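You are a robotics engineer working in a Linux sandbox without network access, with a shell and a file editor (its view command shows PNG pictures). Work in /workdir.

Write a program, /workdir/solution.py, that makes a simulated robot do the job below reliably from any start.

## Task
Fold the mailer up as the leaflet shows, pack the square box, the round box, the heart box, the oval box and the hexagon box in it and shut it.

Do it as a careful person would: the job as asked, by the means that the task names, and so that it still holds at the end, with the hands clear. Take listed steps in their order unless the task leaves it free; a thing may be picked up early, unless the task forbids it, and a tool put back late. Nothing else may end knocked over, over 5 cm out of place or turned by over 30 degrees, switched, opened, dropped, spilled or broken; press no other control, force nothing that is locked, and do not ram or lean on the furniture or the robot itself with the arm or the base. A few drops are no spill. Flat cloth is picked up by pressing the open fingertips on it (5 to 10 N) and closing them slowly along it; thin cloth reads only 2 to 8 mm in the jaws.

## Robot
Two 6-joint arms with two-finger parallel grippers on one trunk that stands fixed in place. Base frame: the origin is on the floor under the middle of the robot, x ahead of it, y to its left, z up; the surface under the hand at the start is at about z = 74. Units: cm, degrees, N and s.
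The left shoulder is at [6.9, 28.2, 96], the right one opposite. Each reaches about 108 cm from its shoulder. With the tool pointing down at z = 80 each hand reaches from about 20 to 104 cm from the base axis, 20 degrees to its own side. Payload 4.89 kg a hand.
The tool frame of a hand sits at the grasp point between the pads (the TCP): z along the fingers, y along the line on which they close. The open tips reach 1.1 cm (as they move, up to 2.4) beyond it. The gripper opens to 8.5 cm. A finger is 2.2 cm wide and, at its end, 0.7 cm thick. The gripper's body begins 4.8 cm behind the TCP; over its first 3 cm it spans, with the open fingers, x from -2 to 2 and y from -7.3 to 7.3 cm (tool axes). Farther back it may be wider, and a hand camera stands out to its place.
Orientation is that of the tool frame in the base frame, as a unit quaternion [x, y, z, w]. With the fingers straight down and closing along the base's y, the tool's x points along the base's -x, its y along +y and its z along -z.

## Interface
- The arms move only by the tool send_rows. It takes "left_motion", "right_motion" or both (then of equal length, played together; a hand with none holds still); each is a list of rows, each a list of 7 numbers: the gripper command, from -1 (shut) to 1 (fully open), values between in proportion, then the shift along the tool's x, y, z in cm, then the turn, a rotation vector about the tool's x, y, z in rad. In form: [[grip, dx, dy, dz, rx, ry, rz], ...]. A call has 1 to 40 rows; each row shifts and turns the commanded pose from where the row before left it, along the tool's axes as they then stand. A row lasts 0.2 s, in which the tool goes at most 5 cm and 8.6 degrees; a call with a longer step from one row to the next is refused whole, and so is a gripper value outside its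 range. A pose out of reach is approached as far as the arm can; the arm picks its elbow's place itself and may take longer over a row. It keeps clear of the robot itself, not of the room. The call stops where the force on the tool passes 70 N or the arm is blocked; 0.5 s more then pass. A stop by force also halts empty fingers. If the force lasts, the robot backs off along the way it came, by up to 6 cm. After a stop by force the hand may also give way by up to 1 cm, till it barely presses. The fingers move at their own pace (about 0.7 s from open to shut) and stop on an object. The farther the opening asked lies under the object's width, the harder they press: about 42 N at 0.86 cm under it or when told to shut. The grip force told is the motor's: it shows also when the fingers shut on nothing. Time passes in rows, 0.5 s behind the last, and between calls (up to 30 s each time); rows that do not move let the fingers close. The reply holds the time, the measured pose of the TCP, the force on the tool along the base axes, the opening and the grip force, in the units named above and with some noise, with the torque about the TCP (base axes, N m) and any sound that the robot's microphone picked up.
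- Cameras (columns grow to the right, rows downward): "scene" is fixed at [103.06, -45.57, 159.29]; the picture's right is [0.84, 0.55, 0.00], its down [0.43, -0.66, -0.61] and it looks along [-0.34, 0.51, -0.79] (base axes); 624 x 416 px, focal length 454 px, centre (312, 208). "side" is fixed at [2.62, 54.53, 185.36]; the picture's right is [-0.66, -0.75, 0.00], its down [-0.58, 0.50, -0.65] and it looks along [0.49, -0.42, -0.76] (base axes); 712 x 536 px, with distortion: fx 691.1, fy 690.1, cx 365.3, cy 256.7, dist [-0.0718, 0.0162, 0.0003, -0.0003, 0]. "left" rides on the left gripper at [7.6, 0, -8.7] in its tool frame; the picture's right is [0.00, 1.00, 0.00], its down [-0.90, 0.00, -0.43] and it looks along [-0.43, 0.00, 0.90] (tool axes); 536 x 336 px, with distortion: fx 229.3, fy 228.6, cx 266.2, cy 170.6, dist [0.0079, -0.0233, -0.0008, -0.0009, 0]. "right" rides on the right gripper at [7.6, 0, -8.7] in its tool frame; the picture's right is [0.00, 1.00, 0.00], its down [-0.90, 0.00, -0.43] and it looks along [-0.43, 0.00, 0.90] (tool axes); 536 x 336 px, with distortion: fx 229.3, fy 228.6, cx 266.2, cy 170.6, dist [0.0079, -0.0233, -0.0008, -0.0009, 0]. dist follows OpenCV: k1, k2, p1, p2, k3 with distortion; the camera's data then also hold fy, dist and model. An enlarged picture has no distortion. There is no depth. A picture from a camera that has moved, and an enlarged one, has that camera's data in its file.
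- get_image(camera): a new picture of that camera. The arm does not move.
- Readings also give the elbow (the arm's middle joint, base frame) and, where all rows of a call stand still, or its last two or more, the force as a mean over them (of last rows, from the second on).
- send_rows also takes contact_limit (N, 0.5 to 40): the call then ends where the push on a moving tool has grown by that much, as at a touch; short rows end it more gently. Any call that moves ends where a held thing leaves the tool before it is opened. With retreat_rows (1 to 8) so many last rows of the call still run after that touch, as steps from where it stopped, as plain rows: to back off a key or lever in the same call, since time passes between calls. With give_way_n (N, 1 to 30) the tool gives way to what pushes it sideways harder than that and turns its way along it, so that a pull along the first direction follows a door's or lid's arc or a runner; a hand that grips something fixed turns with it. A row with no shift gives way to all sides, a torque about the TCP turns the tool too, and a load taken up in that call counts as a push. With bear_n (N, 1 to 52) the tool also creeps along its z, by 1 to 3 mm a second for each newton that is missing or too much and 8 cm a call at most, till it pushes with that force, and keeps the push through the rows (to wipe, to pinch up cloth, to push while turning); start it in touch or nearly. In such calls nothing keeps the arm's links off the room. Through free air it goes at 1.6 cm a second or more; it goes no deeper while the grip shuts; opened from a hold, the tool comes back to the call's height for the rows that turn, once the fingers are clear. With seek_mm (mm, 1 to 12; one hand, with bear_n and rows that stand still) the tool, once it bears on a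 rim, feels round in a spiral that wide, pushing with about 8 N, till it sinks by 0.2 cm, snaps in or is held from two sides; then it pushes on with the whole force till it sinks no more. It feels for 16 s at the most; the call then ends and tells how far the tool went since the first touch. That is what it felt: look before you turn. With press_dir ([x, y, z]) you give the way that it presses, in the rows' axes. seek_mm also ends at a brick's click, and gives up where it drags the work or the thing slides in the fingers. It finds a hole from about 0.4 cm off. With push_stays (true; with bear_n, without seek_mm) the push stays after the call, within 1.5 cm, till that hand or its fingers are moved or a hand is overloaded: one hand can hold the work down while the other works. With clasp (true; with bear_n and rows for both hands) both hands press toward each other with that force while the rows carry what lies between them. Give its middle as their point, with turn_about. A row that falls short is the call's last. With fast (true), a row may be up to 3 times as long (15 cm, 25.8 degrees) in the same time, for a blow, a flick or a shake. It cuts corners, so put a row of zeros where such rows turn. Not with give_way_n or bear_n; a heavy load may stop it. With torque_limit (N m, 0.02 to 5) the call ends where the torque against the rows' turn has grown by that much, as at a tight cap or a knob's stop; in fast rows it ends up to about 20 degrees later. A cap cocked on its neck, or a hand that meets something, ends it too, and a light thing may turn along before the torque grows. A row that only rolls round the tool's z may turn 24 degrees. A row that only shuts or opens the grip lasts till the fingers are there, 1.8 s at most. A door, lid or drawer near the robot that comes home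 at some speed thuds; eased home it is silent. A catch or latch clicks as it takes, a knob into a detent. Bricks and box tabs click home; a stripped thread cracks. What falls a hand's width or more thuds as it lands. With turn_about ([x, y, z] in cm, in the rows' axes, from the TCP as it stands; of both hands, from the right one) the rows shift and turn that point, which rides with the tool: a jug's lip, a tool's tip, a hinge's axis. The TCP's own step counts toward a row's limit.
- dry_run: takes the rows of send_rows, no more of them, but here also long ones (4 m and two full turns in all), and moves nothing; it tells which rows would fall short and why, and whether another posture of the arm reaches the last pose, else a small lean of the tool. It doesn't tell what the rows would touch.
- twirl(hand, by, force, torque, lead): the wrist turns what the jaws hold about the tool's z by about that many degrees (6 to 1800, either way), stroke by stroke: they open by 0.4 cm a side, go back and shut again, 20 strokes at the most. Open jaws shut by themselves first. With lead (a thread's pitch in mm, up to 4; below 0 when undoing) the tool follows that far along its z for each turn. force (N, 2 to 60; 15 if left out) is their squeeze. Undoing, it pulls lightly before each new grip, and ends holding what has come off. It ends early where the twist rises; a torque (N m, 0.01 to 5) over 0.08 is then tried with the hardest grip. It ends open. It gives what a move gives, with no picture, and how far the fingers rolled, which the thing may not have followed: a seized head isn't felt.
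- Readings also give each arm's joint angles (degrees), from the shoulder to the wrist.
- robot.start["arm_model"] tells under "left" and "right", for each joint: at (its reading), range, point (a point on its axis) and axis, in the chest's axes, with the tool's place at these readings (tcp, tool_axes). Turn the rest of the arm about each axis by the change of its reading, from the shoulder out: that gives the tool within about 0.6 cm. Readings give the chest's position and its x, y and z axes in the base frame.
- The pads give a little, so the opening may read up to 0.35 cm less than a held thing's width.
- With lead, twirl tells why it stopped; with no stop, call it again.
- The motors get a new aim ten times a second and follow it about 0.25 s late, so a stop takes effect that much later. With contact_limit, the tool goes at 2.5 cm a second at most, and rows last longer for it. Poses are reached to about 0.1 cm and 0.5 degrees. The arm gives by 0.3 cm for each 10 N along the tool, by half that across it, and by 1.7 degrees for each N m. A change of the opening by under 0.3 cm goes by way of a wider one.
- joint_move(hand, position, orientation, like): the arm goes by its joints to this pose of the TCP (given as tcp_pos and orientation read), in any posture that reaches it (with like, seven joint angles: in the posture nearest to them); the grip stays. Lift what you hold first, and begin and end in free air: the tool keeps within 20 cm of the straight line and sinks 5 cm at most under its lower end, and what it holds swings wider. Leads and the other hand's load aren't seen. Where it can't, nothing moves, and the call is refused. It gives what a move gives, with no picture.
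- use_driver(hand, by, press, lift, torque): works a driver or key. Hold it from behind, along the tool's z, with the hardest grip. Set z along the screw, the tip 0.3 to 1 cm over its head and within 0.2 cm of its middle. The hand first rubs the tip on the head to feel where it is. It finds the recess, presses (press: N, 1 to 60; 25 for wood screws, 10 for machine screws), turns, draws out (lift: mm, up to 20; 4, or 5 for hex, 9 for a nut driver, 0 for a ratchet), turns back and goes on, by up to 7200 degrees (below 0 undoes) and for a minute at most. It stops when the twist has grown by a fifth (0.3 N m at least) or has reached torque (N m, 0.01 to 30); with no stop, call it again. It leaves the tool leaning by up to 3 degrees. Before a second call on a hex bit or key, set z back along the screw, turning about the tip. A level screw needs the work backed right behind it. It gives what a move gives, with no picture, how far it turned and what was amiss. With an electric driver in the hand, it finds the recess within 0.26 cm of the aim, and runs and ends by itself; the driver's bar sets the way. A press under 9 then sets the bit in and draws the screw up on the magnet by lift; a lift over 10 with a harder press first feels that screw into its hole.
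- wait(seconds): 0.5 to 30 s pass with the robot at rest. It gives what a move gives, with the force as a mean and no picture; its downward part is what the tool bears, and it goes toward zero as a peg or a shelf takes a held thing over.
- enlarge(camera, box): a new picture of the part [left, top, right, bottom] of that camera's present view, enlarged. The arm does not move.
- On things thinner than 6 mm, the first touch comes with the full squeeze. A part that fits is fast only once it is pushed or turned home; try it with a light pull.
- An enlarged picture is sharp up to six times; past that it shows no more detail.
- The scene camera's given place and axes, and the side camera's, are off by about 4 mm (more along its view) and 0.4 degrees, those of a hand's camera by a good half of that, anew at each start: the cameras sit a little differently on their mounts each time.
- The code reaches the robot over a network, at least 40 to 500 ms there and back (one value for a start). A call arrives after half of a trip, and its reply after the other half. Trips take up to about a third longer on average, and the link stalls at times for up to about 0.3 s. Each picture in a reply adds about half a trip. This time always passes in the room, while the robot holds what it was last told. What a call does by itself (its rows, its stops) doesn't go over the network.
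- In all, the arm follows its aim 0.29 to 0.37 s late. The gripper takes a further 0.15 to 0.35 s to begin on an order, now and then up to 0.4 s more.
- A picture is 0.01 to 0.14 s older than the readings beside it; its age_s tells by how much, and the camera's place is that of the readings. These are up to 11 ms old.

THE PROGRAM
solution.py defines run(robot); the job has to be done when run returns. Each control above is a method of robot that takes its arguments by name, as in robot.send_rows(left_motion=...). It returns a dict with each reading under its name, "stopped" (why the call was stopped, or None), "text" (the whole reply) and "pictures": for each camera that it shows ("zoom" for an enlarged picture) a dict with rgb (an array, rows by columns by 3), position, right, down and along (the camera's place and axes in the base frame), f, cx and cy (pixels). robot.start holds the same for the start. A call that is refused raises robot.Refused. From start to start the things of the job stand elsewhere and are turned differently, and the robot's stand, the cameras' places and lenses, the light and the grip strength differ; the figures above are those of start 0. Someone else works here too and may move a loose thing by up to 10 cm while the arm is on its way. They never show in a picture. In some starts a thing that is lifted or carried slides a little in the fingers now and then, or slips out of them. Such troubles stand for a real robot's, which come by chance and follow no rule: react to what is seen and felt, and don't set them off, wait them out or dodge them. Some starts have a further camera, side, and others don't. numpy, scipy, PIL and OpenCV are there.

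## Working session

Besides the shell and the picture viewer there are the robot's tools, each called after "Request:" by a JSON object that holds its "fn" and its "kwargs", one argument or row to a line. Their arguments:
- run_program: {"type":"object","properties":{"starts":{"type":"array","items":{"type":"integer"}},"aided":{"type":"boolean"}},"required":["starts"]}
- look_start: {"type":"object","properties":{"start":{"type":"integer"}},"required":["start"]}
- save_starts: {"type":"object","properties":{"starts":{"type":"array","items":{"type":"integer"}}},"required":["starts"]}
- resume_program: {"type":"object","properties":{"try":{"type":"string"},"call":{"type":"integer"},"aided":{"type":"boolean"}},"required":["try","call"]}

Start 0 reads:
t: 0.0
left_tcp_pos: [59.7, 32.23, 101.42]
left_orientation: [0.0, 1.0, 0.0, 0.0]
left_wrist_force: [0.6, 0.1, 0.4]
left_moment: [-0.02, 0.02, 0.01]
left_opening: 8.5
left_gripper_force: 0.0
left_joint angles: [-3.9, 7.8, 0.0, 100.8, 108.6, 90.0, -3.9]
left_elbow: [11.8, 41.5, 138.32]
right_tcp_pos: [66.58, -34.01, 103.46]
right_orientation: [0.0, 1.0, 0.0, 0.0]
right_wrist_force: [0.5, -0.2, 0.5]
right_moment: [-0.01, 0.0, -0.02]
right_opening: 8.55
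right_gripper_force: 0.1
right_joint angles: [-5.1, 15.7, 0.0, 87.9, 103.6, 90.0, -5.1]
right_elbow: [17.5, -42.43, 136.8]
chest position: [0.01, 0.0, 95.98]
chest axes: [[1.0, 0.0, 0.0], [0.0, 1.0, 0.0], [0.0, 0.0, 1.0]]
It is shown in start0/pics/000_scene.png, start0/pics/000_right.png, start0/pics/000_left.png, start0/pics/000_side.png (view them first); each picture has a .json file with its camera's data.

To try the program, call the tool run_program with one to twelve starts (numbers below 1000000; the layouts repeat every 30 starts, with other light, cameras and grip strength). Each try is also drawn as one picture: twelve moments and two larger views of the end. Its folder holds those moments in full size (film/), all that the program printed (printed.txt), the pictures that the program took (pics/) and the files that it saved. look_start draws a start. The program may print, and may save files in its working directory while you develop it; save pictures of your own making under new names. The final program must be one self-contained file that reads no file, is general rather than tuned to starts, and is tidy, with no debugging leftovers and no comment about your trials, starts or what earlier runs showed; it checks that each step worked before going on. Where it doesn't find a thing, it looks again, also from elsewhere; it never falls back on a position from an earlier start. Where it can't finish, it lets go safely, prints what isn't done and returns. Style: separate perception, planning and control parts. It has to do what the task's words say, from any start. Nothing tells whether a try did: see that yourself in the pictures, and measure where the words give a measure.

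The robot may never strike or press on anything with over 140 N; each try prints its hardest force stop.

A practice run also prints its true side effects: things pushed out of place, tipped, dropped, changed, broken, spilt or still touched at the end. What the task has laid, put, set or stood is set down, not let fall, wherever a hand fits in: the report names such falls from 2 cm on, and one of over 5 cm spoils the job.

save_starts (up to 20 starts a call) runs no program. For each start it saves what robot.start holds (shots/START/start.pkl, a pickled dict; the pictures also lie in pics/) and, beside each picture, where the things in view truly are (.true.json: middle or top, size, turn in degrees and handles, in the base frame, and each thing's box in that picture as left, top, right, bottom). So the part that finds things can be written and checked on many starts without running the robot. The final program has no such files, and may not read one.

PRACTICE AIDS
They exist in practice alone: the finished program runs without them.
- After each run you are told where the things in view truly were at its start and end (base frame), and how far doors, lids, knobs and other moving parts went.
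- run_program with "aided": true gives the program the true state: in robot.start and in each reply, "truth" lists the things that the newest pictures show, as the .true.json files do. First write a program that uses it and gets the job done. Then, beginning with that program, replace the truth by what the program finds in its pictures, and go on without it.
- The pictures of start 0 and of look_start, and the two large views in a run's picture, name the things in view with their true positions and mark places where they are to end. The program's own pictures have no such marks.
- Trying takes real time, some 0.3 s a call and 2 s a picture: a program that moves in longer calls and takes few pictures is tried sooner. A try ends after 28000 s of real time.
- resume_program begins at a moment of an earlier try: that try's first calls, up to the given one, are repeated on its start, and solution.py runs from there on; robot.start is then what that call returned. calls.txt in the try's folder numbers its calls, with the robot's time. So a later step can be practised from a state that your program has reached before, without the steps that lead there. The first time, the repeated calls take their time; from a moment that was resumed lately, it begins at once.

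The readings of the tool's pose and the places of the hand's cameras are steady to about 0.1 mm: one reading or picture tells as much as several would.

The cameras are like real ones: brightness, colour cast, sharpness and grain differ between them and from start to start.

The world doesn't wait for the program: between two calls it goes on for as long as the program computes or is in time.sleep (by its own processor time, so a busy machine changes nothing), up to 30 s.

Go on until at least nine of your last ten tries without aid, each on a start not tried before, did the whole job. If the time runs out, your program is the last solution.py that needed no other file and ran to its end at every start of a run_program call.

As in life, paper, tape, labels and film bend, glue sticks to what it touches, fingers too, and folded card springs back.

```bash
cd /workdir; ls -laR . | head -50; for f in start0/pics/*.json; do echo $f; cat $f; echo; done; nproc; free -g; python3 -V; pip list 2>/dev/null
```

```text
.:
total 16
drwxr-xr-x  4 agent agent 4096 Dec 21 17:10 .
drwxr-xr-x 22 root  root  4096 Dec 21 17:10 ..
drwxr-xr-x  2 agent agent 4096 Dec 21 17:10 pics
drwxr-xr-x  3 agent agent 4096 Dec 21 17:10 start0

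./pics:
total 8
drwxr-xr-x 2 agent agent 4096 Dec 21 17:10 .
drwxr-xr-x 4 agent agent 4096 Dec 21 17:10 ..

./start0:
total 12
drwxr-xr-x 3 agent agent 4096 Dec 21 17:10 .
drwxr-xr-x 4 agent agent 4096 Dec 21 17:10 ..
drwxr-xr-x 2 agent agent 4096 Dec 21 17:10 pics

./start0/pics:
total 1360
drwxr-xr-x 2 agent agent   4096 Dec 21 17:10 .
drwxr-xr-x 3 agent agent   4096 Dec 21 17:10 ..
-rw-r--r-- 1 agent agent    273 Jan  1  1970 000_left.json
-rw-r--r-- 1 agent agent 239285 Jan  1  1970 000_left.png
-rw-r--r-- 1 agent agent    275 Jan  1  1970 000_right.json
-rw-r--r-- 1 agent agent 237090 Jan  1  1970 000_right.png
-rw-r--r-- 1 agent agent    197 Jan  1  1970 000_scene.json
-rw-r--r-- 1 agent agent 395379 Jan  1  1970 000_scene.png
-rw-r--r-- 1 agent agent    275 Jan  1  1970 000_side.json
-rw-r--r-- 1 agent agent 488214 Jan  1  1970 000_side.png
start0/pics/000_left.json
{"position": [52.17, 32.24, 110.1], "right": [0.0012, 1.0, -0.0033], "down": [0.9028, 0.0004, 0.4301], "along": [0.4301, -0.0035, -0.9028], "f": 229.3, "cx": 266.2, "cy": 170.6, "fy": 228.6, "dist": [0.0079, -0.0233, -0.0008, -0.0009, 0], "model": "radial", "age_s": 0.043}
start0/pics/000_right.json
{"position": [59.02, -34.03, 112.23], "right": [0.0012, 1.0, -0.0035], "down": [0.9027, 0.0004, 0.4302], "along": [0.4302, -0.0037, -0.9027], "f": 229.3, "cx": 266.2, "cy": 170.6, "fy": 228.6, "dist": [0.0079, -0.0233, -0.0008, -0.0009, 0], "model": "radial", "age_s": 0.026}
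start0/pics/000_scene.json
{"position": [103.06, -45.57, 159.29], "right": [0.8367, 0.5477, 0.0], "down": [0.4327, -0.6611, -0.6129], "along": [-0.3357, 0.5128, -0.7901], "f": 454.2, "cx": 312.0, "cy": 208.0, "age_s": 0.056}
start0/pics/000_side.json
{"position": [2.62, 54.53, 185.36], "right": [-0.6561, -0.7547, 0.0], "down": [-0.5756, 0.5004, -0.6468], "along": [0.4881, -0.4244, -0.7627], "f": 691.1, "cx": 365.3, "cy": 256.7, "fy": 690.1, "dist": [-0.0718, 0.0162, 0.0003, -0.0003, 0], "model": "radial", "age_s": 0.079}
2
               total        used        free      shared  buff/cache   available
Mem:               3           0           3           0           0           3
Swap:              0           0           0
Python 3.13.15
```

View /workdir/start0/pics/000_scene.png

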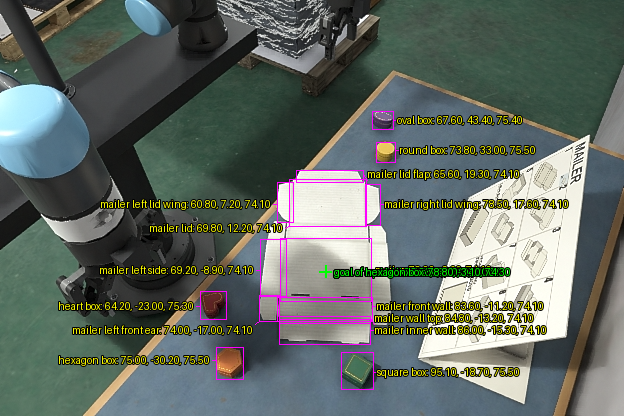

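View /workdir/start0/pics/000_side.png

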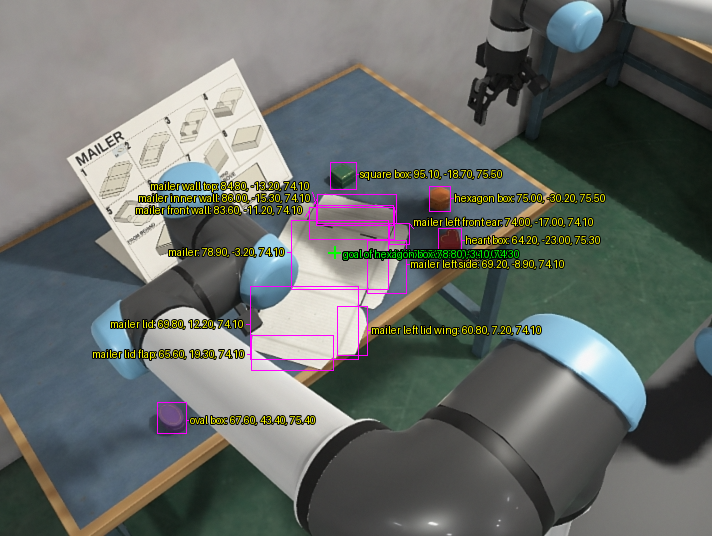

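View /workdir/start0/pics/000_left.png

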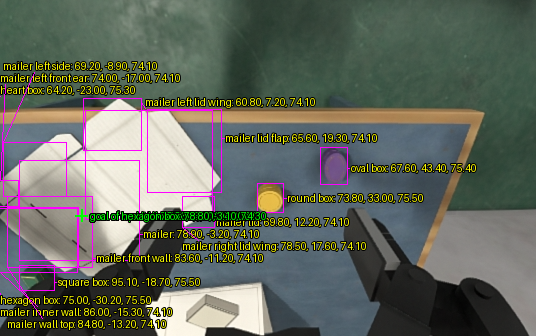

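View /workdir/start0/pics/000_right.png

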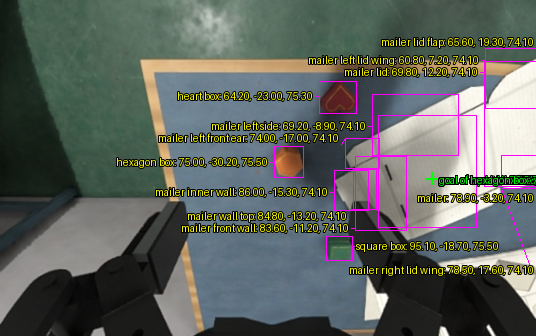

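Request:
{"fn": "save_starts", "kwargs": {
  "starts": [0,1,2,3,4,5,6,7,8,9,10,11,12,13,14,15,16,17,18,19]
}}

```text
shots/0: start.pkl, pics/000_scene.true.json, pics/000_right.true.json, pics/000_left.true.json, pics/000_side.true.json
shots/1: start.pkl, pics/000_scene.true.json, pics/000_right.true.json, pics/000_left.true.json, pics/000_side.true.json
shots/2: start.pkl, pics/000_scene.true.json, pics/000_right.true.json, pics/000_left.true.json, pics/000_side.true.json
shots/3: start.pkl, pics/000_scene.true.json, pics/000_right.true.json, pics/000_left.true.json, pics/000_side.true.json
shots/4: start.pkl, pics/000_scene.true.json, pics/000_right.true.json, pics/000_left.true.json, pics/000_side.true.json
shots/5: start.pkl, pics/000_scene.true.json, pics/000_right.true.json, pics/000_left.true.json, pics/000_side.true.json
shots/6: start.pkl, pics/000_scene.true.json, pics/000_right.true.json, pics/000_left.true.json, pics/000_side.true.json
shots/7: start.pkl, pics/000_scene.true.json, pics/000_right.true.json, pics/000_left.true.json, pics/000_side.true.json
shots/8: start.pkl, pics/000_scene.true.json, pics/000_right.true.json, pics/000_left.true.json, pics/000_side.true.json
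shots/9: start.pkl, pics/000_scene.true.json, pics/000_right.true.json, pics/000_left.true.json, pics/000_side.true.json
shots/10: start.pkl, pics/000_scene.true.json, pics/000_right.true.json, pics/000_left.true.json, pics/000_side.true.json
shots/11: start.pkl, pics/000_scene.true.json, pics/000_right.true.json, pics/000_left.true.json, pics/000_side.true.json
shots/12: start.pkl, pics/000_scene.true.json, pics/000_right.true.json, pics/000_left.true.json, pics/000_side.true.json
shots/13: start.pkl, pics/000_scene.true.json, pics/000_right.true.json, pics/000_left.true.json, pics/000_side.true.json
shots/14: start.pkl, pics/000_scene.true.json, pics/000_right.true.json, pics/000_left.true.json, pics/000_side.true.json
shots/15: start.pkl, pics/000_scene.true.json, pics/000_right.true.json, pics/000_left.true.json, pics/000_side.true.json
shots/16: start.pkl, pics/000_scene.true.json, pics/000_right.true.json, pics/000_left.true.json, pics/000_side.true.json
shots/17: start.pkl, pics/000_scene.true.json, pics/000_right.true.json, pics/000_left.true.json, pics/000_side.true.json
shots/18: start.pkl, pics/000_scene.true.json, pics/000_right.true.json, pics/000_left.true.json, pics/000_side.true.json
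shots/19: start.pkl, pics/000_scene.true.json, pics/000_right.true.json, pics/000_left.true.json, pics/000_side.true.json
```

```bash
cd /workdir; cat > solution.py <<'E'
import numpy as np
def run(robot):
    s=robot.start
    print({k:(v if k not in('pictures',) else list(v)) for k,v in s.items()})
    r=robot.enlarge(camera='scene', box=[410,120,610,410])
    print(r['text'])
    r=robot.enlarge(camera='side', box=[60,50,300,290])
    r=robot.enlarge(camera='scene', box=[240,160,410,360])
    r=robot.enlarge(camera='side', box=[60,110,180,230])
    r=robot.enlarge(camera='side', box=[150,50,270,170])
E
```

```text
(no output)
```

Request:
{"fn": "run_program", "kwargs": {
  "starts": [0],
  "aided": true
}}

```text
start 0: the program ran to its end; ended at 1 s after 5 calls; force stops 0; side effects: none; picture: runs/002_start0/film.png
truly, at the start (base frame, cm): mailer middle [78.9, -3.2, 74.1], turned 31.0 degrees; square box middle [95.1, -18.7, 75.5], turned -179.0 degrees; mailer inside top [78.8, -3.1, 74.3], turned 31.0 degrees; round box middle [73.8, 33.0, 75.5], turned -81.0 degrees; heart box middle [64.2, -23.0, 75.3], turned -85.0 degrees; oval box middle [67.6, 43.4, 75.4], turned 8.0 degrees; hexagon box middle [75.0, -30.2, 75.5], turned 77.0 degrees; mailer lid flap middle [65.6, 19.3, 74.1], turned to 0.0 degrees (shut 90.0, open 0.0); mailer left front ear middle [74.0, -17.0, 74.1], turned to -0.0 degrees (shut 90.0, open 0.0); mailer lid middle [69.8, 12.2, 74.1], turned to -0.0 degrees (shut 90.0, open 0.0); mailer right lid wing middle [78.5, 17.6, 74.1], turned to 0.0 degrees (shut 90.0, open 0.0); mailer left lid wing middle [60.8, 7.2, 74.1], turned to 0.0 degrees (shut 90.0, open 0.0); mailer left side middle [69.2,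 -8.9, 74.1], turned to 0.0 degrees (shut 90.0, open 0.0); mailer inner wall middle [86.0, -15.3, 74.1], turned to 0.0 degrees (shut 90.0, open 0.0); mailer wall top middle [84.8, -13.2, 74.1], turned to -0.0 degrees (shut 90.0, open 0.0); mailer front wall middle [83.6, -11.2, 74.1], turned to -0.0 degrees (shut 90.0, open 0.0)
truly, at the end (base frame, cm): mailer middle [78.9, -3.2, 74.1], turned 31.0 degrees; square box middle [95.1, -18.7, 75.5], turned -179.0 degrees; mailer inside top [78.8, -3.1, 74.3], turned 31.0 degrees; round box middle [73.8, 33.0, 75.5], turned -81.0 degrees; heart box middle [64.2, -23.0, 75.3], turned -85.0 degrees; oval box middle [67.6, 43.4, 75.4], turned 8.0 degrees; hexagon box middle [75.0, -30.2, 75.5], turned 77.0 degrees; mailer lid flap middle [65.6, 19.3, 74.1], turned to 0.0 degrees (shut 90.0, open 0.0); mailer left front ear middle [74.0, -17.0, 74.1], turned to -0.0 degrees (shut 90.0, open 0.0); mailer lid middle [69.8, 12.2, 74.1], turned to -0.0 degrees (shut 90.0, open 0.0); mailer right lid wing middle [78.5, 17.6, 74.1], turned to 0.0 degrees (shut 90.0, open 0.0); mailer left lid wing middle [60.8, 7.2, 74.1], turned to 0.0 degrees (shut 90.0, open 0.0); mailer left side middle [69.2, -8.9, 74.1], turned to 0.0 degrees (shut 90.0, open 0.0); mailer inner wall middle [86.0, -15.3, 74.1], turned to 0.0 degrees (shut 90.0, open 0.0); mailer wall top middle [84.8, -13.2, 74.1], turned to -0.0 degrees (shut 90.0, open 0.0); mailer front wall middle [83.6, -11.2, 74.1], turned to -0.0 degrees (shut 90.0, open 0.0)
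truly, parts that move: mailer lid flap turns from 90 (shut) to 0 (open) degrees: 0 at the start, 0 to 0 on the way, 0 at the end; mailer left front ear turns from 90 (shut) to 0 (open) degrees: -0 at the start, -0 to -0 on the way, -0 at the end; mailer lid turns from 90 (shut) to 0 (open) degrees: -0 at the start, -0 to -0 on the way, -0 at the end; mailer right lid wing turns from 90 (shut) to 0 (open) degrees: 0 at the start, 0 to 0 on the way, 0 at the end; mailer left lid wing turns from 90 (shut) to 0 (open) degrees: 0 at the start, 0 to 0 on the way, 0 at the end; mailer left side turns from 90 (shut) to 0 (open) degrees: 0 at the start, 0 to 0 on the way, 0 at the end; mailer inner wall turns from 90 (shut) to 0 (open) degrees: 0 at the start, 0 to 0 on the way, 0 at the end; mailer wall top turns from 90 (shut) to 0 (open) degrees: -0 at the start, -0 to -0 on the way, -0 at the end
': [77.3, 16.6, 74.1], 'now': 0.0, 'shut_open': [90.0, 0.0]}, {'name': 'mailer left lid wing', 'centre': [60.8, 7.2, 74.1], 'handles': [[59.5, 7.5, 74.1]], 'moves': 'turns', 'axis': [-0.51, 0.86, 0.0], 'pivot': [62.3, 7.8, 74.1], 'now': 0.0, 'shut_open': [90.0, 0.0]}, {'name': 'mailer left side', 'centre': [69.2, -8.9, 74.1], 'moves': 'turns', 'axis': [-0.51, 0.86, 0.0], 'pivot': [71.0, -7.9, 74.1], 'now': 0.0, 'shut_open': [90.0, 0.0]}, {'name': 'mailer inner wall', 'centre': [86.0, -15.3, 74.1], 'handles': [[86.6, -16.3, 74.1]], 'moves': 'turns', 'axis': [-0.86, -0.51, 0.0], 'pivot': [84.9, -13.5, 74.1], 'now': 0.0, 'shut_open': [90.0, 0.0]}, {'name': 'mailer wall top', 'centre': [84.8, -13.2, 74.1], 'moves': 'turns', 'axis': [-0.86, -0.51, 0.0], 'pivot': [84.6, -12.9, 74.1], 'now': -0.0, 'shut_open': [90.0, 0.0]}, {'name': 'mailer front wall', 'centre': [83.6, -11.2, 74.1], 'moves':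 'turns', 'axis': [-0.86, -0.51, 0.0], 'pivot': [82.5, -9.4, 74.1], 'now': -0.0, 'shut_open': [90.0, 0.0]}], 'pictures': ['scene', 'right', 'left', 'side'], 'arm_model': {'left': {'at': [-3.93, 7.77, 0.0, 100.83, 108.61, 89.98, -3.91], 'range': [[-170.0, 170.0], [-95.0, 112.0], [0.0, 0.0], [2.0, 164.0], [-66.0, 273.0], [-170.0, 170.0], [-175.0, 175.0]], 'point': [[6.0, 42.0, 0.0], [6.95, 28.23, 0.0], [6.95, 28.23, 0.0], [11.78, 41.69, 42.11], [48.85, 44.24, 29.61], [49.71, 31.57, 29.61], [59.69, 32.25, 19.61]], 'axis': [[0.0, 0.0, -1.0], [-0.0685, 0.9977, 0.0], [0.0, 0.0, 0.0], [-0.0685, 0.9977, 0.0], [0.0685, -0.9977, 0.0], [0.9977, 0.0685, 0.0002], [-0.0003, 0.0003, 1.0]], 'slides': [False, False, False, False, False, False, False], 'tcp': [59.7, 32.25, 5.41], 'tool_axes': [[-1.0, -0.0002, -0.0003], [-0.0002, 1.0, -0.0003], [0.0003, -0.0003, -1.0]]}, 'right': {'at': [-5.14, 15.71, 0.0, 87.92, 103.63, 90.01, -5.14], 'range': [[-170.0, 170.0], [-95.0, 112.0], [0.0, 0.0], [2.0, 164.0], [-66.0, 273.0], [-170.0, 170.0], [-175.0, 175.0]], 'point': [[6.0, -42.0, 0.0], [7.24, -28.26, 0.0], [7.24, -28.26, 0.0], [17.52, -42.33, 40.91], [55.47, -45.75, 31.68], [56.61, -33.1, 31.68], [66.57, -34.0, 21.68]], 'axis': [[0.0, 0.0, 1.0], [0.0896, 0.996, 0.0], [0.0, 0.0, 0.0], [0.0896, 0.996, 0.0], [-0.0896, -0.996, 0.0], [-0.996, 0.0896, -0.0001], [0.0001, -0.0002, -1.0]], 'slides': [False, False, False, False, False, False, False], 'tcp': [66.57, -34.0, 7.47], 'tool_axes': [[-1.0, 0.0, -0.0001], [0.0, 1.0, -0.0002], [0.0001, -0.0002, -1.0]]}}}
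1.43 times; it has an f, cx and cy of its own
```

```bash
cd /workdir; ls -R runs; cat runs/002_start0/printed.txt; cat runs/002_start0/calls.txt; cat shots/0/pics/000_scene.true.json
```

```text
runs:
002_start0

runs/002_start0:
calls.txt
film
film.png
pics
printed.txt
solution.py

runs/002_start0/film:
00_0s.png
01_0s.png
02_0s.png
03_0s.png
04_0s.png
05_0s.png
06_1s.png
07_1s.png
08_1s.png
09_1s.png
10_1s.png
11_1s.png

runs/002_start0/pics:
000_left.json
000_left.png
000_right.json
000_right.png
000_scene.json
000_scene.png
000_side.json
000_side.png
001_zoom.json
001_zoom.png
002_zoom.json
002_zoom.png
003_zoom.json
003_zoom.png
004_zoom.json
004_zoom.png
005_zoom.json
005_zoom.png
{'stopped': None, 'text': 't: 0.0\nleft_tcp_pos: [59.7, 32.23, 101.42]\nleft_orientation: [0.0, 1.0, 0.0, 0.0]\nleft_wrist_force: [0.6, 0.1, 0.4]\nleft_moment: [-0.02, 0.02, 0.01]\nleft_opening: 8.5\nleft_gripper_force: 0.0\nleft_joint angles: [-3.9, 7.8, 0.0, 100.8, 108.6, 90.0, -3.9]\nleft_elbow: [11.8, 41.5, 138.32]\nright_tcp_pos: [66.58, -34.01, 103.46]\nright_orientation: [0.0, 1.0, 0.0, 0.0]\nright_wrist_force: [0.5, -0.2, 0.5]\nright_moment: [-0.01, 0.0, -0.02]\nright_opening: 8.55\nright_gripper_force: 0.1\nright_joint angles: [-5.1, 15.7, 0.0, 87.9, 103.6, 90.0, -5.1]\nright_elbow: [17.5, -42.43, 136.8]\nchest position: [0.01, 0.0, 95.98]\nchest axes: [[1.0, 0.0, 0.0], [0.0, 1.0, 0.0], [0.0, 0.0, 1.0]]', 't': 0.0, 'left_tcp_pos': [59.7, 32.23, 101.42], 'left_orientation': [0.0, 1.0, 0.0, 0.0], 'left_wrist_force': [0.6, 0.1, 0.4], 'left_moment': [-0.02, 0.02, 0.01], 'left_opening': 8.5, 'left_gripper_force': 0.0, 'left_joint angles': [-3.9, 7.8, 0.0, 100.8, 108.6, 90.0, -3.9], 'left_elbow': [11.8, 41.5, 138.32], 'right_tcp_pos': [66.58, -34.01, 103.46], 'right_orientation': [0.0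, 1.0, 0.0, 0.0], 'right_wrist_force': [0.5, -0.2, 0.5], 'right_moment': [-0.01, 0.0, -0.02], 'right_opening': 8.55, 'right_gripper_force': 0.1, 'right_joint angles': [-5.1, 15.7, 0.0, 87.9, 103.6, 90.0, -5.1], 'right_elbow': [17.5, -42.43, 136.8], 'chest position': [0.01, 0.0, 95.98], 'chest axes': [[1.0, 0.0, 0.0], [0.0, 1.0, 0.0], [0.0, 0.0, 1.0]], 'truth': [{'name': 'mailer', 'centre': [78.9, -3.2, 74.1], 'size': [18.3, 14.3, 0.3], 'yaw': 31.0, 'tilt': 0, 'foot_top_z': [74.0, 74.3]}, {'name': 'square box', 'centre': [95.1, -18.7, 75.5], 'size': [4.2, 4.2, 3.0], 'yaw': -179.0, 'tilt': 0, 'foot_top_z': [74.0, 77.0]}, {'name': 'mailer inside', 'top': [78.8, -3.1, 74.3], 'size': [15.6, 10.6], 'yaw': 31.0}, {'name': 'round box', 'centre': [73.8, 33.0, 75.5], 'size': [4.4, 4.4, 3.0], 'yaw': -81.0, 'tilt': 0, 'foot_top_z': [74.0, 77.0]}, {'name': 'heart box', 'centre': [64.2, -23.0, 75.3], 'size': [5.0, 4.6, 2.6], 'yaw': -85.0, 'tilt': 0, 'foot_top_z': [74.0, 76.6]}, {'name': 'oval box', 'centre': [67.6, 43.4, 75.4], 'size': [5.4, 3.6, 2.8], 'yaw': 8.0, 'tilt': 0, 'foot_top_z': [74.0, 76.8]}, {'name': 'hexagon box', 'centre': [75.0, -30.2, 75.5], 'size': [5.0, 4.3, 3.0], 'yaw': 77.0, 'tilt': 0, 'foot_top_z': [74.0, 77.0]}, {'name': 'mailer lid flap', 'centre': [65.6, 19.3, 74.1], 'handles': [[65.1, 20.1, 74.1]], 'moves': 'turns', 'axis': [0.86, 0.51, 0.0], 'pivot': [66.4, 17.9, 74.1], 'now': 0.0, 'shut_open': [90.0, 0.0]}, {'name': 'mailer left front ear', 'centre': [74.0, -17.0, 74.1], 'handles': [[75.7, -18.3, 74.1]], 'moves': 'turns', 'axis': [-0.86, -0.51, 0.0], 'pivot': [72.6, -14.8, 74.1], 'now': -0.0, 'shut_open': [90.0, 0.0]}, {'name': 'mailer lid', 'centre': [69.8, 12.2, 74.1], 'moves': 'turns', 'axis': [0.86, 0.51, 0.0], 'pivot': [73.2, 6.5, 74.1], 'now': -0.0, 'shut_open':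 [90.0, 0.0]}, {'name': 'mailer right lid wing', 'centre': [78.5, 17.6, 74.1], 'handles': [[78.8, 18.9, 74.1]], 'moves': 'turns', 'axis': [0.51, -0.86, 0.0], 'pivot': [77.3, 16.6, 74.1], 'now': 0.0, 'shut_open': [90.0, 0.0]}, {'name': 'mailer left lid wing', 'centre': [60.8, 7.2, 74.1], 'handles': [[59.5, 7.5, 74.1]], 'moves': 'turns', 'axis': [-0.51, 0.86, 0.0], 'pivot': [62.3, 7.8, 74.1], 'now': 0.0, 'shut_open': [90.0, 0.0]}, {'name': 'mailer left side', 'centre': [69.2, -8.9, 74.1], 'moves': 'turns', 'axis': [-0.51, 0.86, 0.0], 'pivot': [71.0, -7.9, 74.1], 'now': 0.0, 'shut_open': [90.0, 0.0]}, {'name': 'mailer inner wall', 'centre': [86.0, -15.3, 74.1], 'handles': [[86.6, -16.3, 74.1]], 'moves': 'turns', 'axis': [-0.86, -0.51, 0.0], 'pivot': [84.9, -13.5, 74.1], 'now': 0.0, 'shut_open': [90.0, 0.0]}, {'name': 'mailer wall top', 'centre': [84.8, -13.2, 74.1], 'moves': 'turns', 'axis': [-0.86, -0.51, 0.0], 'pivot': [84.6, -12.9, 74.1], 'now': -0.0, 'shut_open': [90.0, 0.0]}, {'name': 'mailer front wall', 'centre': [83.6, -11.2, 74.1], 'moves': 'turns', 'axis': [-0.86, -0.51, 0.0], 'pivot': [82.5, -9.4, 74.1], 'now': -0.0, 'shut_open': [90.0, 0.0]}], 'pictures': ['scene', 'right', 'left', 'side'], 'arm_model': {'left': {'at': [-3.93, 7.77, 0.0, 100.83, 108.61, 89.98, -3.91], 'range': [[-170.0, 170.0], [-95.0, 112.0], [0.0, 0.0], [2.0, 164.0], [-66.0, 273.0], [-170.0, 170.0], [-175.0, 175.0]], 'point': [[6.0, 42.0, 0.0], [6.95, 28.23, 0.0], [6.95, 28.23, 0.0], [11.78, 41.69, 42.11], [48.85, 44.24, 29.61], [49.71, 31.57, 29.61], [59.69, 32.25, 19.61]], 'axis': [[0.0, 0.0, -1.0], [-0.0685, 0.9977, 0.0], [0.0, 0.0, 0.0], [-0.0685, 0.9977, 0.0], [0.0685, -0.9977, 0.0], [0.9977, 0.0685, 0.0002], [-0.0003, 0.0003, 1.0]], 'slides': [False, False, False, False, False, False, False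], 'tcp': [59.7, 32.25, 5.41], 'tool_axes': [[-1.0, -0.0002, -0.0003], [-0.0002, 1.0, -0.0003], [0.0003, -0.0003, -1.0]]}, 'right': {'at': [-5.14, 15.71, 0.0, 87.92, 103.63, 90.01, -5.14], 'range': [[-170.0, 170.0], [-95.0, 112.0], [0.0, 0.0], [2.0, 164.0], [-66.0, 273.0], [-170.0, 170.0], [-175.0, 175.0]], 'point': [[6.0, -42.0, 0.0], [7.24, -28.26, 0.0], [7.24, -28.26, 0.0], [17.52, -42.33, 40.91], [55.47, -45.75, 31.68], [56.61, -33.1, 31.68], [66.57, -34.0, 21.68]], 'axis': [[0.0, 0.0, 1.0], [0.0896, 0.996, 0.0], [0.0, 0.0, 0.0], [0.0896, 0.996, 0.0], [-0.0896, -0.996, 0.0], [-0.996, 0.0896, -0.0001], [0.0001, -0.0002, -1.0]], 'slides': [False, False, False, False, False, False, False], 'tcp': [66.57, -34.0, 7.47], 'tool_axes': [[-1.0, 0.0, -0.0001], [0.0, 1.0, -0.0002], [0.0001, -0.0002, -1.0]]}}}
1.43 times; it has an f, cx and cy of its own
1 0.1 s enlarge
2 0.4 s enlarge
3 0.6 s enlarge
4 0.8 s enlarge
5 1.1 s enlarge
{"time_s": 0.0, "things": [{"name": "mailer", "centre": [78.9, -3.2, 74.1], "size": [18.3, 14.3, 0.3], "yaw": 31.0, "tilt": 0, "foot_top_z": [74.0, 74.3], "box": [280, 238, 371, 301]}, {"name": "square box", "centre": [95.1, -18.7, 75.5], "size": [4.2, 4.2, 3.0], "yaw": -179.0, "tilt": 0, "foot_top_z": [74.0, 77.0], "box": [341, 352, 373, 389]}, {"name": "mailer inside", "top": [78.8, -3.1, 74.3], "size": [15.6, 10.6], "yaw": 31.0}, {"name": "round box", "centre": [73.8, 33.0, 75.5], "size": [4.4, 4.4, 3.0], "yaw": -81.0, "tilt": 0, "foot_top_z": [74.0, 77.0], "box": [376, 142, 395, 162]}, {"name": "heart box", "centre": [64.2, -23.0, 75.3], "size": [5.0, 4.6, 2.6], "yaw": -85.0, "tilt": 0, "foot_top_z": [74.0, 76.6], "box": [200, 291, 226, 319]}, {"name": "oval box", "centre": [67.6, 43.4, 75.4], "size": [5.4, 3.6, 2.8], "yaw": 8.0, "tilt": 0, "foot_top_z":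 [74.0, 76.8], "box": [372, 111, 393, 129]}, {"name": "hexagon box", "centre": [75.0, -30.2, 75.5], "size": [5.0, 4.3, 3.0], "yaw": 77.0, "tilt": 0, "foot_top_z": [74.0, 77.0], "box": [216, 347, 243, 379]}, {"name": "mailer lid flap", "centre": [65.6, 19.3, 74.1], "handles": [[65.1, 20.1, 74.1]], "moves": "turns", "axis": [0.86, 0.51, 0.0], "pivot": [66.4, 17.9, 74.1], "now": 0.0, "shut_open": [90.0, 0.0], "box": [296, 170, 363, 182]}, {"name": "mailer left front ear", "centre": [74.0, -17.0, 74.1], "handles": [[75.7, -18.3, 74.1]], "moves": "turns", "axis": [-0.86, -0.51, 0.0], "pivot": [72.6, -14.8, 74.1], "now": -0.0, "shut_open": [90.0, 0.0], "box": [259, 295, 279, 321]}, {"name": "mailer lid", "centre": [69.8, 12.2, 74.1], "moves": "turns", "axis": [0.86, 0.51, 0.0], "pivot": [73.2, 6.5, 74.1], "now": -0.0, "shut_open": [90.0, 0.0], "box": [289, 179, 366, 226]}, {"name": "mailer right lid wing", "centre": [78.5, 17.6, 74.1], "handles": [[78.8, 18.9, 74.1]], "moves": "turns", "axis": [0.51, -0.86, 0.0], "pivot": [77.3, 16.6, 74.1], "now": 0.0, "shut_open": [90.0, 0.0], "box": [365, 184, 380, 225]}, {"name": "mailer left lid wing", "centre": [60.8, 7.2, 74.1], "handles": [[59.5, 7.5, 74.1]], "moves": "turns", "axis": [-0.51, 0.86, 0.0], "pivot": [62.3, 7.8, 74.1], "now": 0.0, "shut_open": [90.0, 0.0], "box": [277, 182, 293, 222]}, {"name": "mailer left side", "centre": [69.2, -8.9, 74.1], "moves": "turns", "axis": [-0.51, 0.86, 0.0], "pivot": [71.0, -7.9, 74.1], "now": 0.0, "shut_open": [90.0, 0.0], "box": [260, 239, 286, 296]}, {"name": "mailer inner wall", "centre": [86.0, -15.3, 74.1], "handles": [[86.6, -16.3, 74.1]], "moves": "turns", "axis": [-0.86, -0.51, 0.0], "pivot": [84.9, -13.5, 74.1], "now": 0.0, "shut_open": [90.0, 0.0], "box": [279, 319, 370, 344]}, {"name":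 "mailer wall top", "centre": [84.8, -13.2, 74.1], "moves": "turns", "axis": [-0.86, -0.51, 0.0], "pivot": [84.6, -12.9, 74.1], "now": -0.0, "shut_open": [90.0, 0.0], "box": [279, 316, 370, 323]}, {"name": "mailer front wall", "centre": [83.6, -11.2, 74.1], "moves": "turns", "axis": [-0.86, -0.51, 0.0], "pivot": [82.5, -9.4, 74.1], "now": -0.0, "shut_open": [90.0, 0.0], "box": [277, 297, 372, 321]}]}
```

View /workdir/runs/002_start0/pics/001_zoom.png

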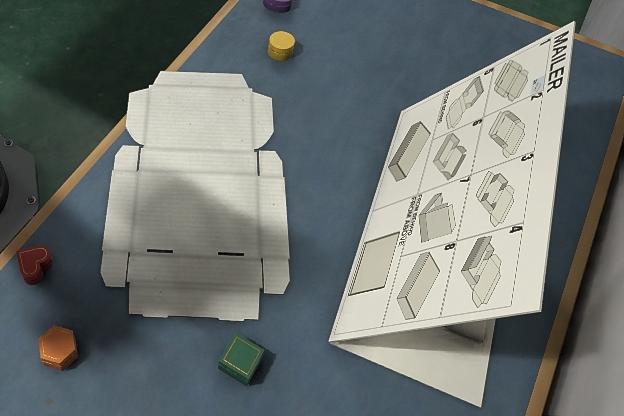

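View /workdir/runs/002_start0/pics/002_zoom.png

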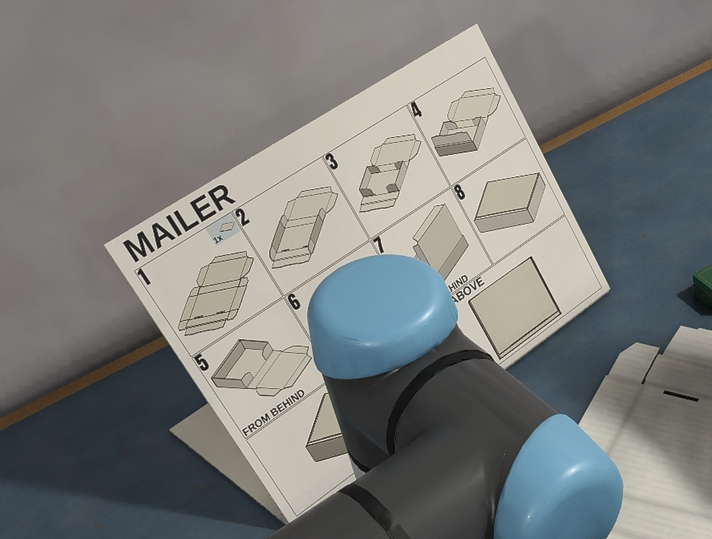

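View /workdir/runs/002_start0/pics/003_zoom.png

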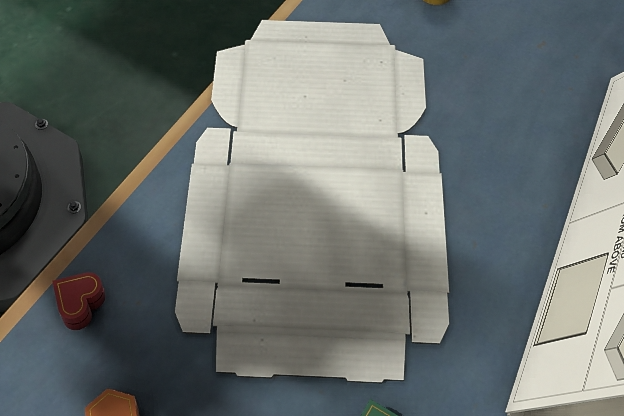

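View /workdir/runs/002_start0/film.png

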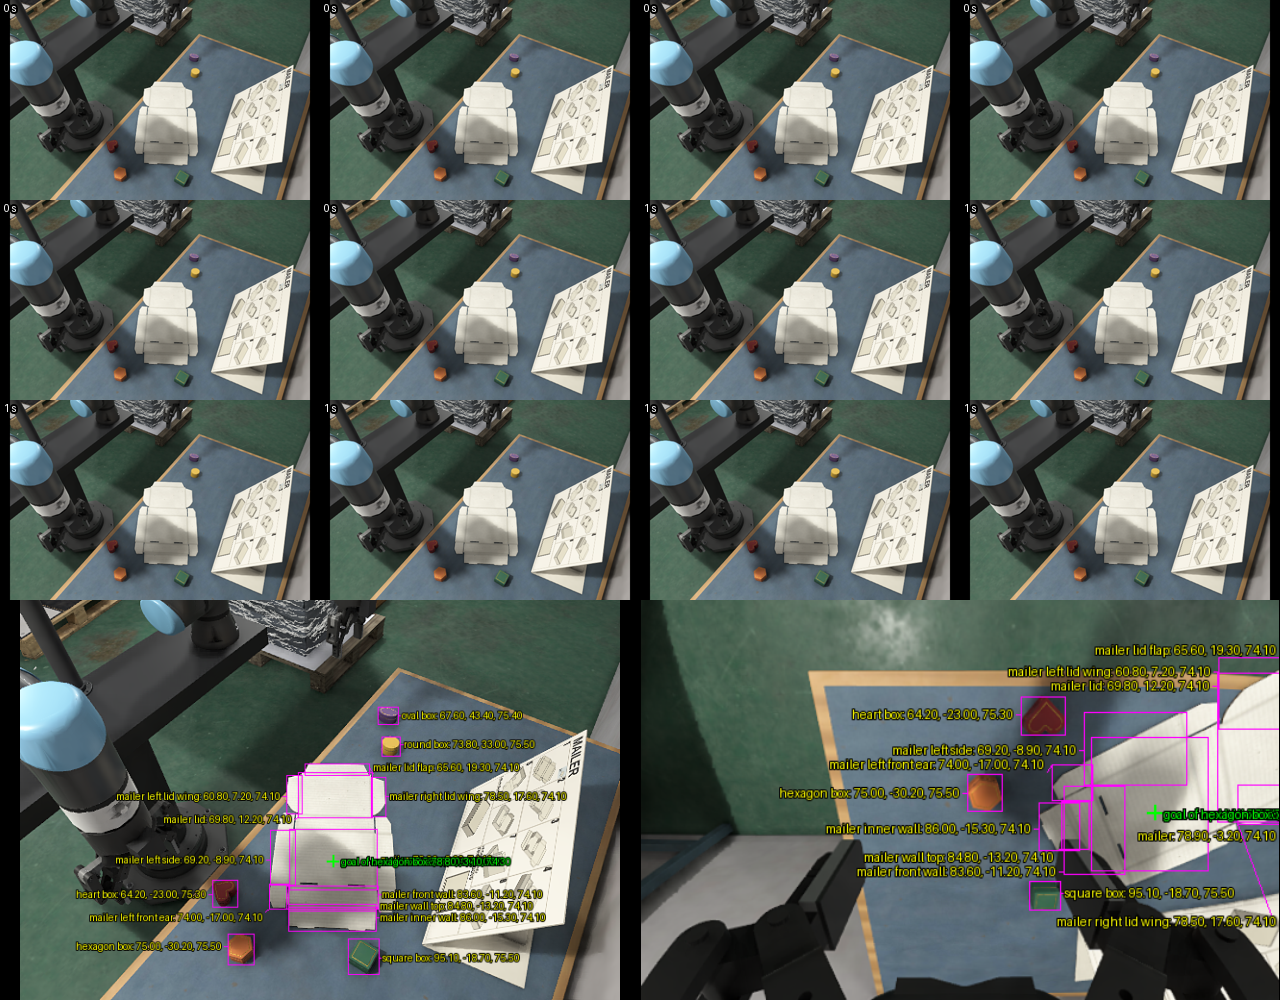

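```bash
cd /workdir; cat > tmp1.py <<'E'
import pickle, json, glob, numpy as np, cv2
ims=[]
for i in range(20):
    s=pickle.load(open(f'shots/{i}/start.pkl','rb'))
    T={}
    for f in glob.glob(f'shots/{i}/pics/*.true.json'):
        for t in json.load(open(f))['things']: T[t['name']]=t
    m=T['mailer']
    print(i, list(s['pictures']), m['centre'], m['size'], m['yaw'], T.get('mailer inside',{}).get('size'), s['chest position'], s['left_tcp_pos'], s['right_tcp_pos'])
    print('    ', [(n.split()[0],t['centre'][:2],t['size']) for n,t in T.items() if n.endswith('box')], [n for n in T if not n.endswith('box') and not n.startswith('mailer')])
    p=s['pictures']['scene']; print('    ',p['position'],p['rgb'].shape,p['f'], p.get('dist'))
    ims.append(cv2.resize(p['rgb'],(624,416)))
for k in range(0,20,6):
    g=ims[k:k+6]
    while len(g)<6: g.append(np.zeros_like(ims[0]))
    cv2.imwrite(f'pics/starts{k}.png',np.vstack([np.hstack(g[j:j+2]) for j in (0,2,4)])[:,:,::-1])
E
python3 tmp1.py
```

```text
0 ['scene', 'right', 'left', 'side'] [78.9, -3.2, 74.1] [18.3, 14.3, 0.3] 31.0 [15.6, 10.6] [0.01, 0.0, 95.98] [59.7, 32.23, 101.42] [66.58, -34.01, 103.46]
     [('square', [95.1, -18.7], [4.2, 4.2, 3.0]), ('round', [73.8, 33.0], [4.4, 4.4, 3.0]), ('heart', [64.2, -23.0], [5.0, 4.6, 2.6]), ('oval', [67.6, 43.4], [5.4, 3.6, 2.8]), ('hexagon', [75.0, -30.2], [5.0, 4.3, 3.0])] []
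     [103.06 -45.57 159.29] (416, 624, 3) 454.2 None
1 ['scene', 'right', 'left', 'side'] [79.4, -7.8, 74.1] [18.3, 14.3, 0.3] 4.0 [15.6, 10.6] [-0.01, 0.01, 96.01] [57.7, 17.9, 97.44] [53.64, -32.81, 105.69]
     [('square', [74.8, -32.1], [4.2, 4.2, 3.0]), ('round', [70.9, 29.6], [4.4, 4.4, 3.0]), ('heart', [83.0, -31.3], [5.0, 4.6, 2.6]), ('oval', [85.6, 34.2], [5.4, 3.6, 2.8]), ('hexagon', [96.2, -26.0], [5.0, 4.3, 3.0])] []
     [ 65.43  58.85 159.89] (416, 624, 3) 440.5 None
2 ['scene', 'right', 'left', 'side'] [79.1, -6.0, 74.1] [18.3, 14.3, 0.3] -24.0 [15.6, 10.6] [0.0, -0.0, 95.98] [59.02, 20.25, 106.23] [51.89, -21.19, 106.16]
     [('square', [90.9, -22.8], [4.2, 4.2, 3.0]), ('round', [74.3, 33.1], [4.4, 4.4, 3.0]), ('heart', [68.3, -26.3], [5.0, 4.6, 2.6]), ('oval', [97.3, 25.5], [5.4, 3.6, 2.8]), ('hexagon', [71.4, -35.8], [5.0, 4.3, 3.0])] []
     [ 65.74 -66.07 154.24] (416, 624, 3) 400.9 None
3 ['scene', 'right', 'left', 'side'] [82.9, -5.0, 74.1] [18.3, 14.3, 0.3] 27.0 [15.6, 10.6] [-0.03, 0.02, 95.99] [53.35, 17.26, 108.1] [66.1, -28.13, 101.74]
     [('square', [83.9, -36.0], [4.2, 4.2, 3.0]), ('round', [82.4, 28.8], [4.4, 4.4, 3.0]), ('heart', [95.5, -28.6], [5.0, 4.6, 2.6]), ('oval', [74.6, 27.3], [5.4, 3.6, 2.8]), ('hexagon', [69.6, -21.3], [5.0, 4.3, 3.0])] []
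     [ 48.37  68.15 136.73] (416, 624, 3) 490.8 None
4 ['scene', 'right', 'left', 'side'] [78.1, -14.1, 74.1] [18.3, 14.3, 0.3] 30.0 [15.6, 10.6] [-0.0, -0.01, 96.01] [55.45, 8.23, 102.07] [52.66, -33.41, 105.19]
     [('square', [93.2, -41.1], [4.2, 4.2, 3.0]), ('round', [77.5, 32.0], [4.4, 4.4, 3.0]), ('heart', [97.7, -31.4], [5.0, 4.6, 2.6]), ('oval', [80.8, 14.5], [5.4, 3.6, 2.8]), ('hexagon', [66.0, -35.3], [5.0, 4.3, 3.0])] []
     [ 46.98  67.62 142.64] (416, 624, 3) 468.7 None
5 ['scene', 'right', 'left', 'side'] [73.7, -2.5, 74.1] [18.3, 14.3, 0.3] 0.0 [15.6, 10.6] [-0.0, 0.02, 96.02] [62.62, 21.42, 101.27] [68.99, -33.07, 100.31]
     [('square', [66.2, -36.5], [4.2, 4.2, 3.0]), ('round', [92.2, 17.1], [4.4, 4.4, 3.0]), ('heart', [89.2, -29.6], [5.0, 4.6, 2.6]), ('oval', [83.8, 35.6], [5.4, 3.6, 2.8]), ('hexagon', [74.8, -29.4], [5.0, 4.3, 3.0])] []
     [104.86  46.38 160.42] (416, 624, 3) 378.8 None
6 ['scene', 'right', 'left', 'side'] [76.1, -0.2, 74.1] [18.3, 14.3, 0.3] -30.0 [15.6, 10.6] [-0.0, 0.0, 96.0] [38.59, 61.43, 102.88] [62.12, -25.06, 102.13]
     [('square', [68.3, -27.4], [4.2, 4.2, 3.0]), ('round', [90.7, 39.4], [4.4, 4.4, 3.0]), ('heart', [86.4, -21.5], [5.0, 4.6, 2.6]), ('oval', [83.3, 34.3], [5.4, 3.6, 2.8]), ('hexagon', [76.3, -28.4], [5.0, 4.3, 3.0])] []
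     [ 56.55  77.42 171.86] (416, 624, 3) 546.2 None
7 ['scene', 'right', 'left', 'side'] [75.9, -3.8, 74.1] [18.3, 14.3, 0.3] -21.0 [15.6, 10.6] [0.01, -0.01, 96.0] [70.09, 21.11, 99.31] [65.08, -34.09, 99.08]
     [('square', [68.5, -31.5], [4.2, 4.2, 3.0]), ('round', [64.3, 17.9], [4.4, 4.4, 3.0]), ('heart', [64.9, -20.4], [5.0, 4.6, 2.6]), ('oval', [87.4, 28.3], [5.4, 3.6, 2.8]), ('hexagon', [79.5, -28.7], [5.0, 4.3, 3.0])] []
     [ 83.33 -70.94 143.87] (416, 624, 3) 571.5 None
8 ['scene', 'right', 'left', 'side'] [83.5, -4.6, 74.1] [18.3, 14.3, 0.3] -6.0 [15.6, 10.6] [-0.0, -0.01, 96.0] [64.99, 29.39, 98.35] [51.72, -21.54, 105.34]
     [('square', [67.5, -27.0], [4.2, 4.2, 3.0]), ('round', [87.4, 36.9], [4.4, 4.4, 3.0]), ('heart', [80.4, -40.2], [5.0, 4.6, 2.6]), ('oval', [69.4, 28.1], [5.4, 3.6, 2.8]), ('hexagon', [75.6, -29.3], [5.0, 4.3, 3.0])] []
     [ 32.96 -65.85 192.92] (416, 624, 3) 571.5 None
9 ['scene', 'right', 'left', 'side'] [73.9, -1.5, 74.1] [18.3, 14.3, 0.3] -4.0 [15.6, 10.6] [0.0, 0.02, 96.0] [52.55, 19.49, 105.51] [52.44, -19.8, 105.06]
     [('square', [70.5, -30.6], [4.2, 4.2, 3.0]), ('round', [80.0, 33.8], [4.4, 4.4, 3.0]), ('heart', [80.6, -28.2], [5.0, 4.6, 2.6]), ('oval', [92.8, 21.6], [5.4, 3.6, 2.8]), ('hexagon', [91.9, -23.3], [5.0, 4.3, 3.0])] []
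     [ 61.43  72.87 134.18] (416, 624, 3) 464.1 None
10 ['scene', 'right', 'left', 'side'] [84.0, 0.3, 74.1] [18.3, 14.3, 0.3] 24.0 [15.6, 10.6] [-0.0, -0.0, 96.01] [61.6, 20.58, 97.56] [71.56, -32.84, 98.25]
     [('square', [96.7, -25.9], [4.2, 4.2, 3.0]), ('round', [89.9, 33.5], [4.4, 4.4, 3.0]), ('heart', [87.1, -22.9], [5.0, 4.6, 2.6]), ('oval', [96.0, 46.2], [5.4, 3.6, 2.8]), ('hexagon', [77.1, -23.9], [5.0, 4.3, 3.0])] []
     [ 68.92  67.83 159.44] (416, 624, 3) 431.4 None
11 ['scene', 'right', 'left', 'side'] [83.5, -13.7, 74.1] [18.3, 14.3, 0.3] 0.0 [15.6, 10.6] [0.02, 0.0, 96.0] [54.72, 12.2, 101.4] [58.15, -33.62, 105.87]
     [('square', [70.2, -34.0], [4.2, 4.2, 3.0]), ('round', [80.1, 23.0], [4.4, 4.4, 3.0]), ('heart', [75.9, -43.6], [5.0, 4.6, 2.6]), ('oval', [69.3, 7.9], [5.4, 3.6, 2.8]), ('hexagon', [85.7, -35.8], [5.0, 4.3, 3.0])] []
     [ 51.53  46.58 151.6 ] (416, 624, 3) 439.6 None
12 ['scene', 'right', 'left', 'side'] [79.9, -0.8, 74.1] [18.3, 14.3, 0.3] -5.0 [15.6, 10.6] [0.01, -0.0, 96.01] [60.07, 15.79, 99.41] [59.54, -29.66, 97.3]
     [('square', [73.9, -23.2], [4.2, 4.2, 3.0]), ('round', [60.8, 17.6], [4.4, 4.4, 3.0]), ('heart', [92.0, -37.8], [5.0, 4.6, 2.6]), ('oval', [87.8, 32.4], [5.4, 3.6, 2.8]), ('hexagon', [67.4, -30.7], [5.0, 4.3, 3.0])] []
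     [ 74.11 -64.42 160.48] (416, 624, 3) 537.7 None
13 ['scene', 'right', 'left', 'side'] [79.0, 5.8, 74.1] [18.3, 14.3, 0.3] -172.0 [15.6, 10.6] [0.0, 0.0, 96.01] [53.46, 16.83, 101.54] [61.58, -31.61, 101.07]
     [('square', [73.1, -29.5], [4.2, 4.2, 3.0]), ('round', [73.4, 32.4], [4.4, 4.4, 3.0]), ('heart', [108.9, -18.6], [5.0, 4.6, 2.6]), ('oval', [99.7, 27.6], [5.4, 3.6, 2.8]), ('hexagon', [81.9, -32.9], [5.0, 4.3, 3.0])] []
     [ 50.72  67.38 137.7 ] (416, 624, 3) 451.3 None
14 ['scene', 'right', 'left', 'side'] [76.0, -5.9, 74.1] [18.3, 14.3, 0.3] 19.0 [15.6, 10.6] [-0.0, 0.0, 96.0] [57.08, 17.83, 99.1] [55.41, -28.94, 105.68]
     [('square', [79.9, -27.2], [4.2, 4.2, 3.0]), ('round', [70.4, 27.3], [4.4, 4.4, 3.0]), ('heart', [70.6, -30.1], [5.0, 4.6, 2.6]), ('oval', [87.2, 16.8], [5.4, 3.6, 2.8]), ('hexagon', [91.2, -33.0], [5.0, 4.3, 3.0])] []
     [ 58.56 -66.83 149.26] (416, 624, 3) 455.6 None
15 ['scene', 'right', 'left', 'side'] [82.3, -9.2, 74.1] [18.3, 14.3, 0.3] 2.0 [15.6, 10.6] [-0.01, 0.01, 96.0] [54.45, 13.26, 97.82] [65.71, -46.86, 105.92]
     [('square', [72.3, -39.2], [4.2, 4.2, 3.0]), ('round', [66.6, -3.6], [4.4, 4.4, 3.0]), ('heart', [79.3, -48.2], [5.0, 4.6, 2.6]), ('oval', [75.1, 24.3], [5.4, 3.6, 2.8]), ('hexagon', [89.9, -33.6], [5.0, 4.3, 3.0])] []
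     [ 47.79  80.68 165.65] (416, 624, 3) 571.5 None
16 ['scene', 'right', 'left', 'side'] [81.2, -5.4, 74.1] [18.3, 14.3, 0.3] -10.0 [15.6, 10.6] [-0.02, 0.0, 95.98] [41.23, 57.96, 110.74] [57.41, -29.07, 107.26]
     [('square', [88.2, -37.4], [4.2, 4.2, 3.0]), ('round', [87.5, 28.0], [4.4, 4.4, 3.0]), ('heart', [72.4, -37.5], [5.0, 4.6, 2.6]), ('oval', [99.0, 23.8], [5.4, 3.6, 2.8]), ('hexagon', [83.5, -26.8], [5.0, 4.3, 3.0])] []
     [ 81.58 -73.42 158.28] (416, 624, 3) 361.9 None
17 ['scene', 'right', 'left', 'side'] [77.1, -12.4, 74.1] [18.3, 14.3, 0.3] 21.0 [15.6, 10.6] [-0.02, 0.0, 95.99] [54.19, 14.41, 100.93] [64.31, -35.09, 102.18]
     [('square', [78.9, -37.2], [4.2, 4.2, 3.0]), ('round', [65.4, 25.6], [4.4, 4.4, 3.0]), ('heart', [62.6, -32.3], [5.0, 4.6, 2.6]), ('oval', [87.0, 20.6], [5.4, 3.6, 2.8]), ('hexagon', [98.3, -34.1], [5.0, 4.3, 3.0])] []
     [102.89  50.85 153.22] (416, 624, 3) 432.3 None
18 ['scene', 'right', 'left', 'side'] [82.4, -11.0, 74.1] [18.3, 14.3, 0.3] -7.0 [15.6, 10.6] [-0.01, 0.0, 96.01] [65.15, 15.35, 101.43] [56.93, -29.75, 99.83]
     [('square', [97.7, -34.3], [4.2, 4.2, 3.0]), ('round', [70.6, 22.8], [4.4, 4.4, 3.0]), ('heart', [76.5, -37.8], [5.0, 4.6, 2.6]), ('oval', [84.9, 35.5], [5.4, 3.6, 2.8]), ('hexagon', [89.3, -37.4], [5.0, 4.3, 3.0])] []
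     [ 75.04 -64.65 162.68] (416, 624, 3) 434.1 None
19 ['scene', 'right', 'left', 'side'] [77.2, -10.8, 74.1] [18.3, 14.3, 0.3] -5.0 [15.6, 10.6] [0.01, -0.01, 95.99] [68.77, 17.1, 99.21] [57.31, -28.23, 105.31]
     [('square', [71.2, -37.0], [4.2, 4.2, 3.0]), ('round', [85.2, 21.4], [4.4, 4.4, 3.0]), ('heart', [92.7, -37.0], [5.0, 4.6, 2.6]), ('oval', [65.6, 19.9], [5.4, 3.6, 2.8]), ('hexagon', [103.0, -36.0], [5.0, 4.3, 3.0])] []
     [ 71.38 -63.4  154.79] (416, 624, 3) 476.6 None
```

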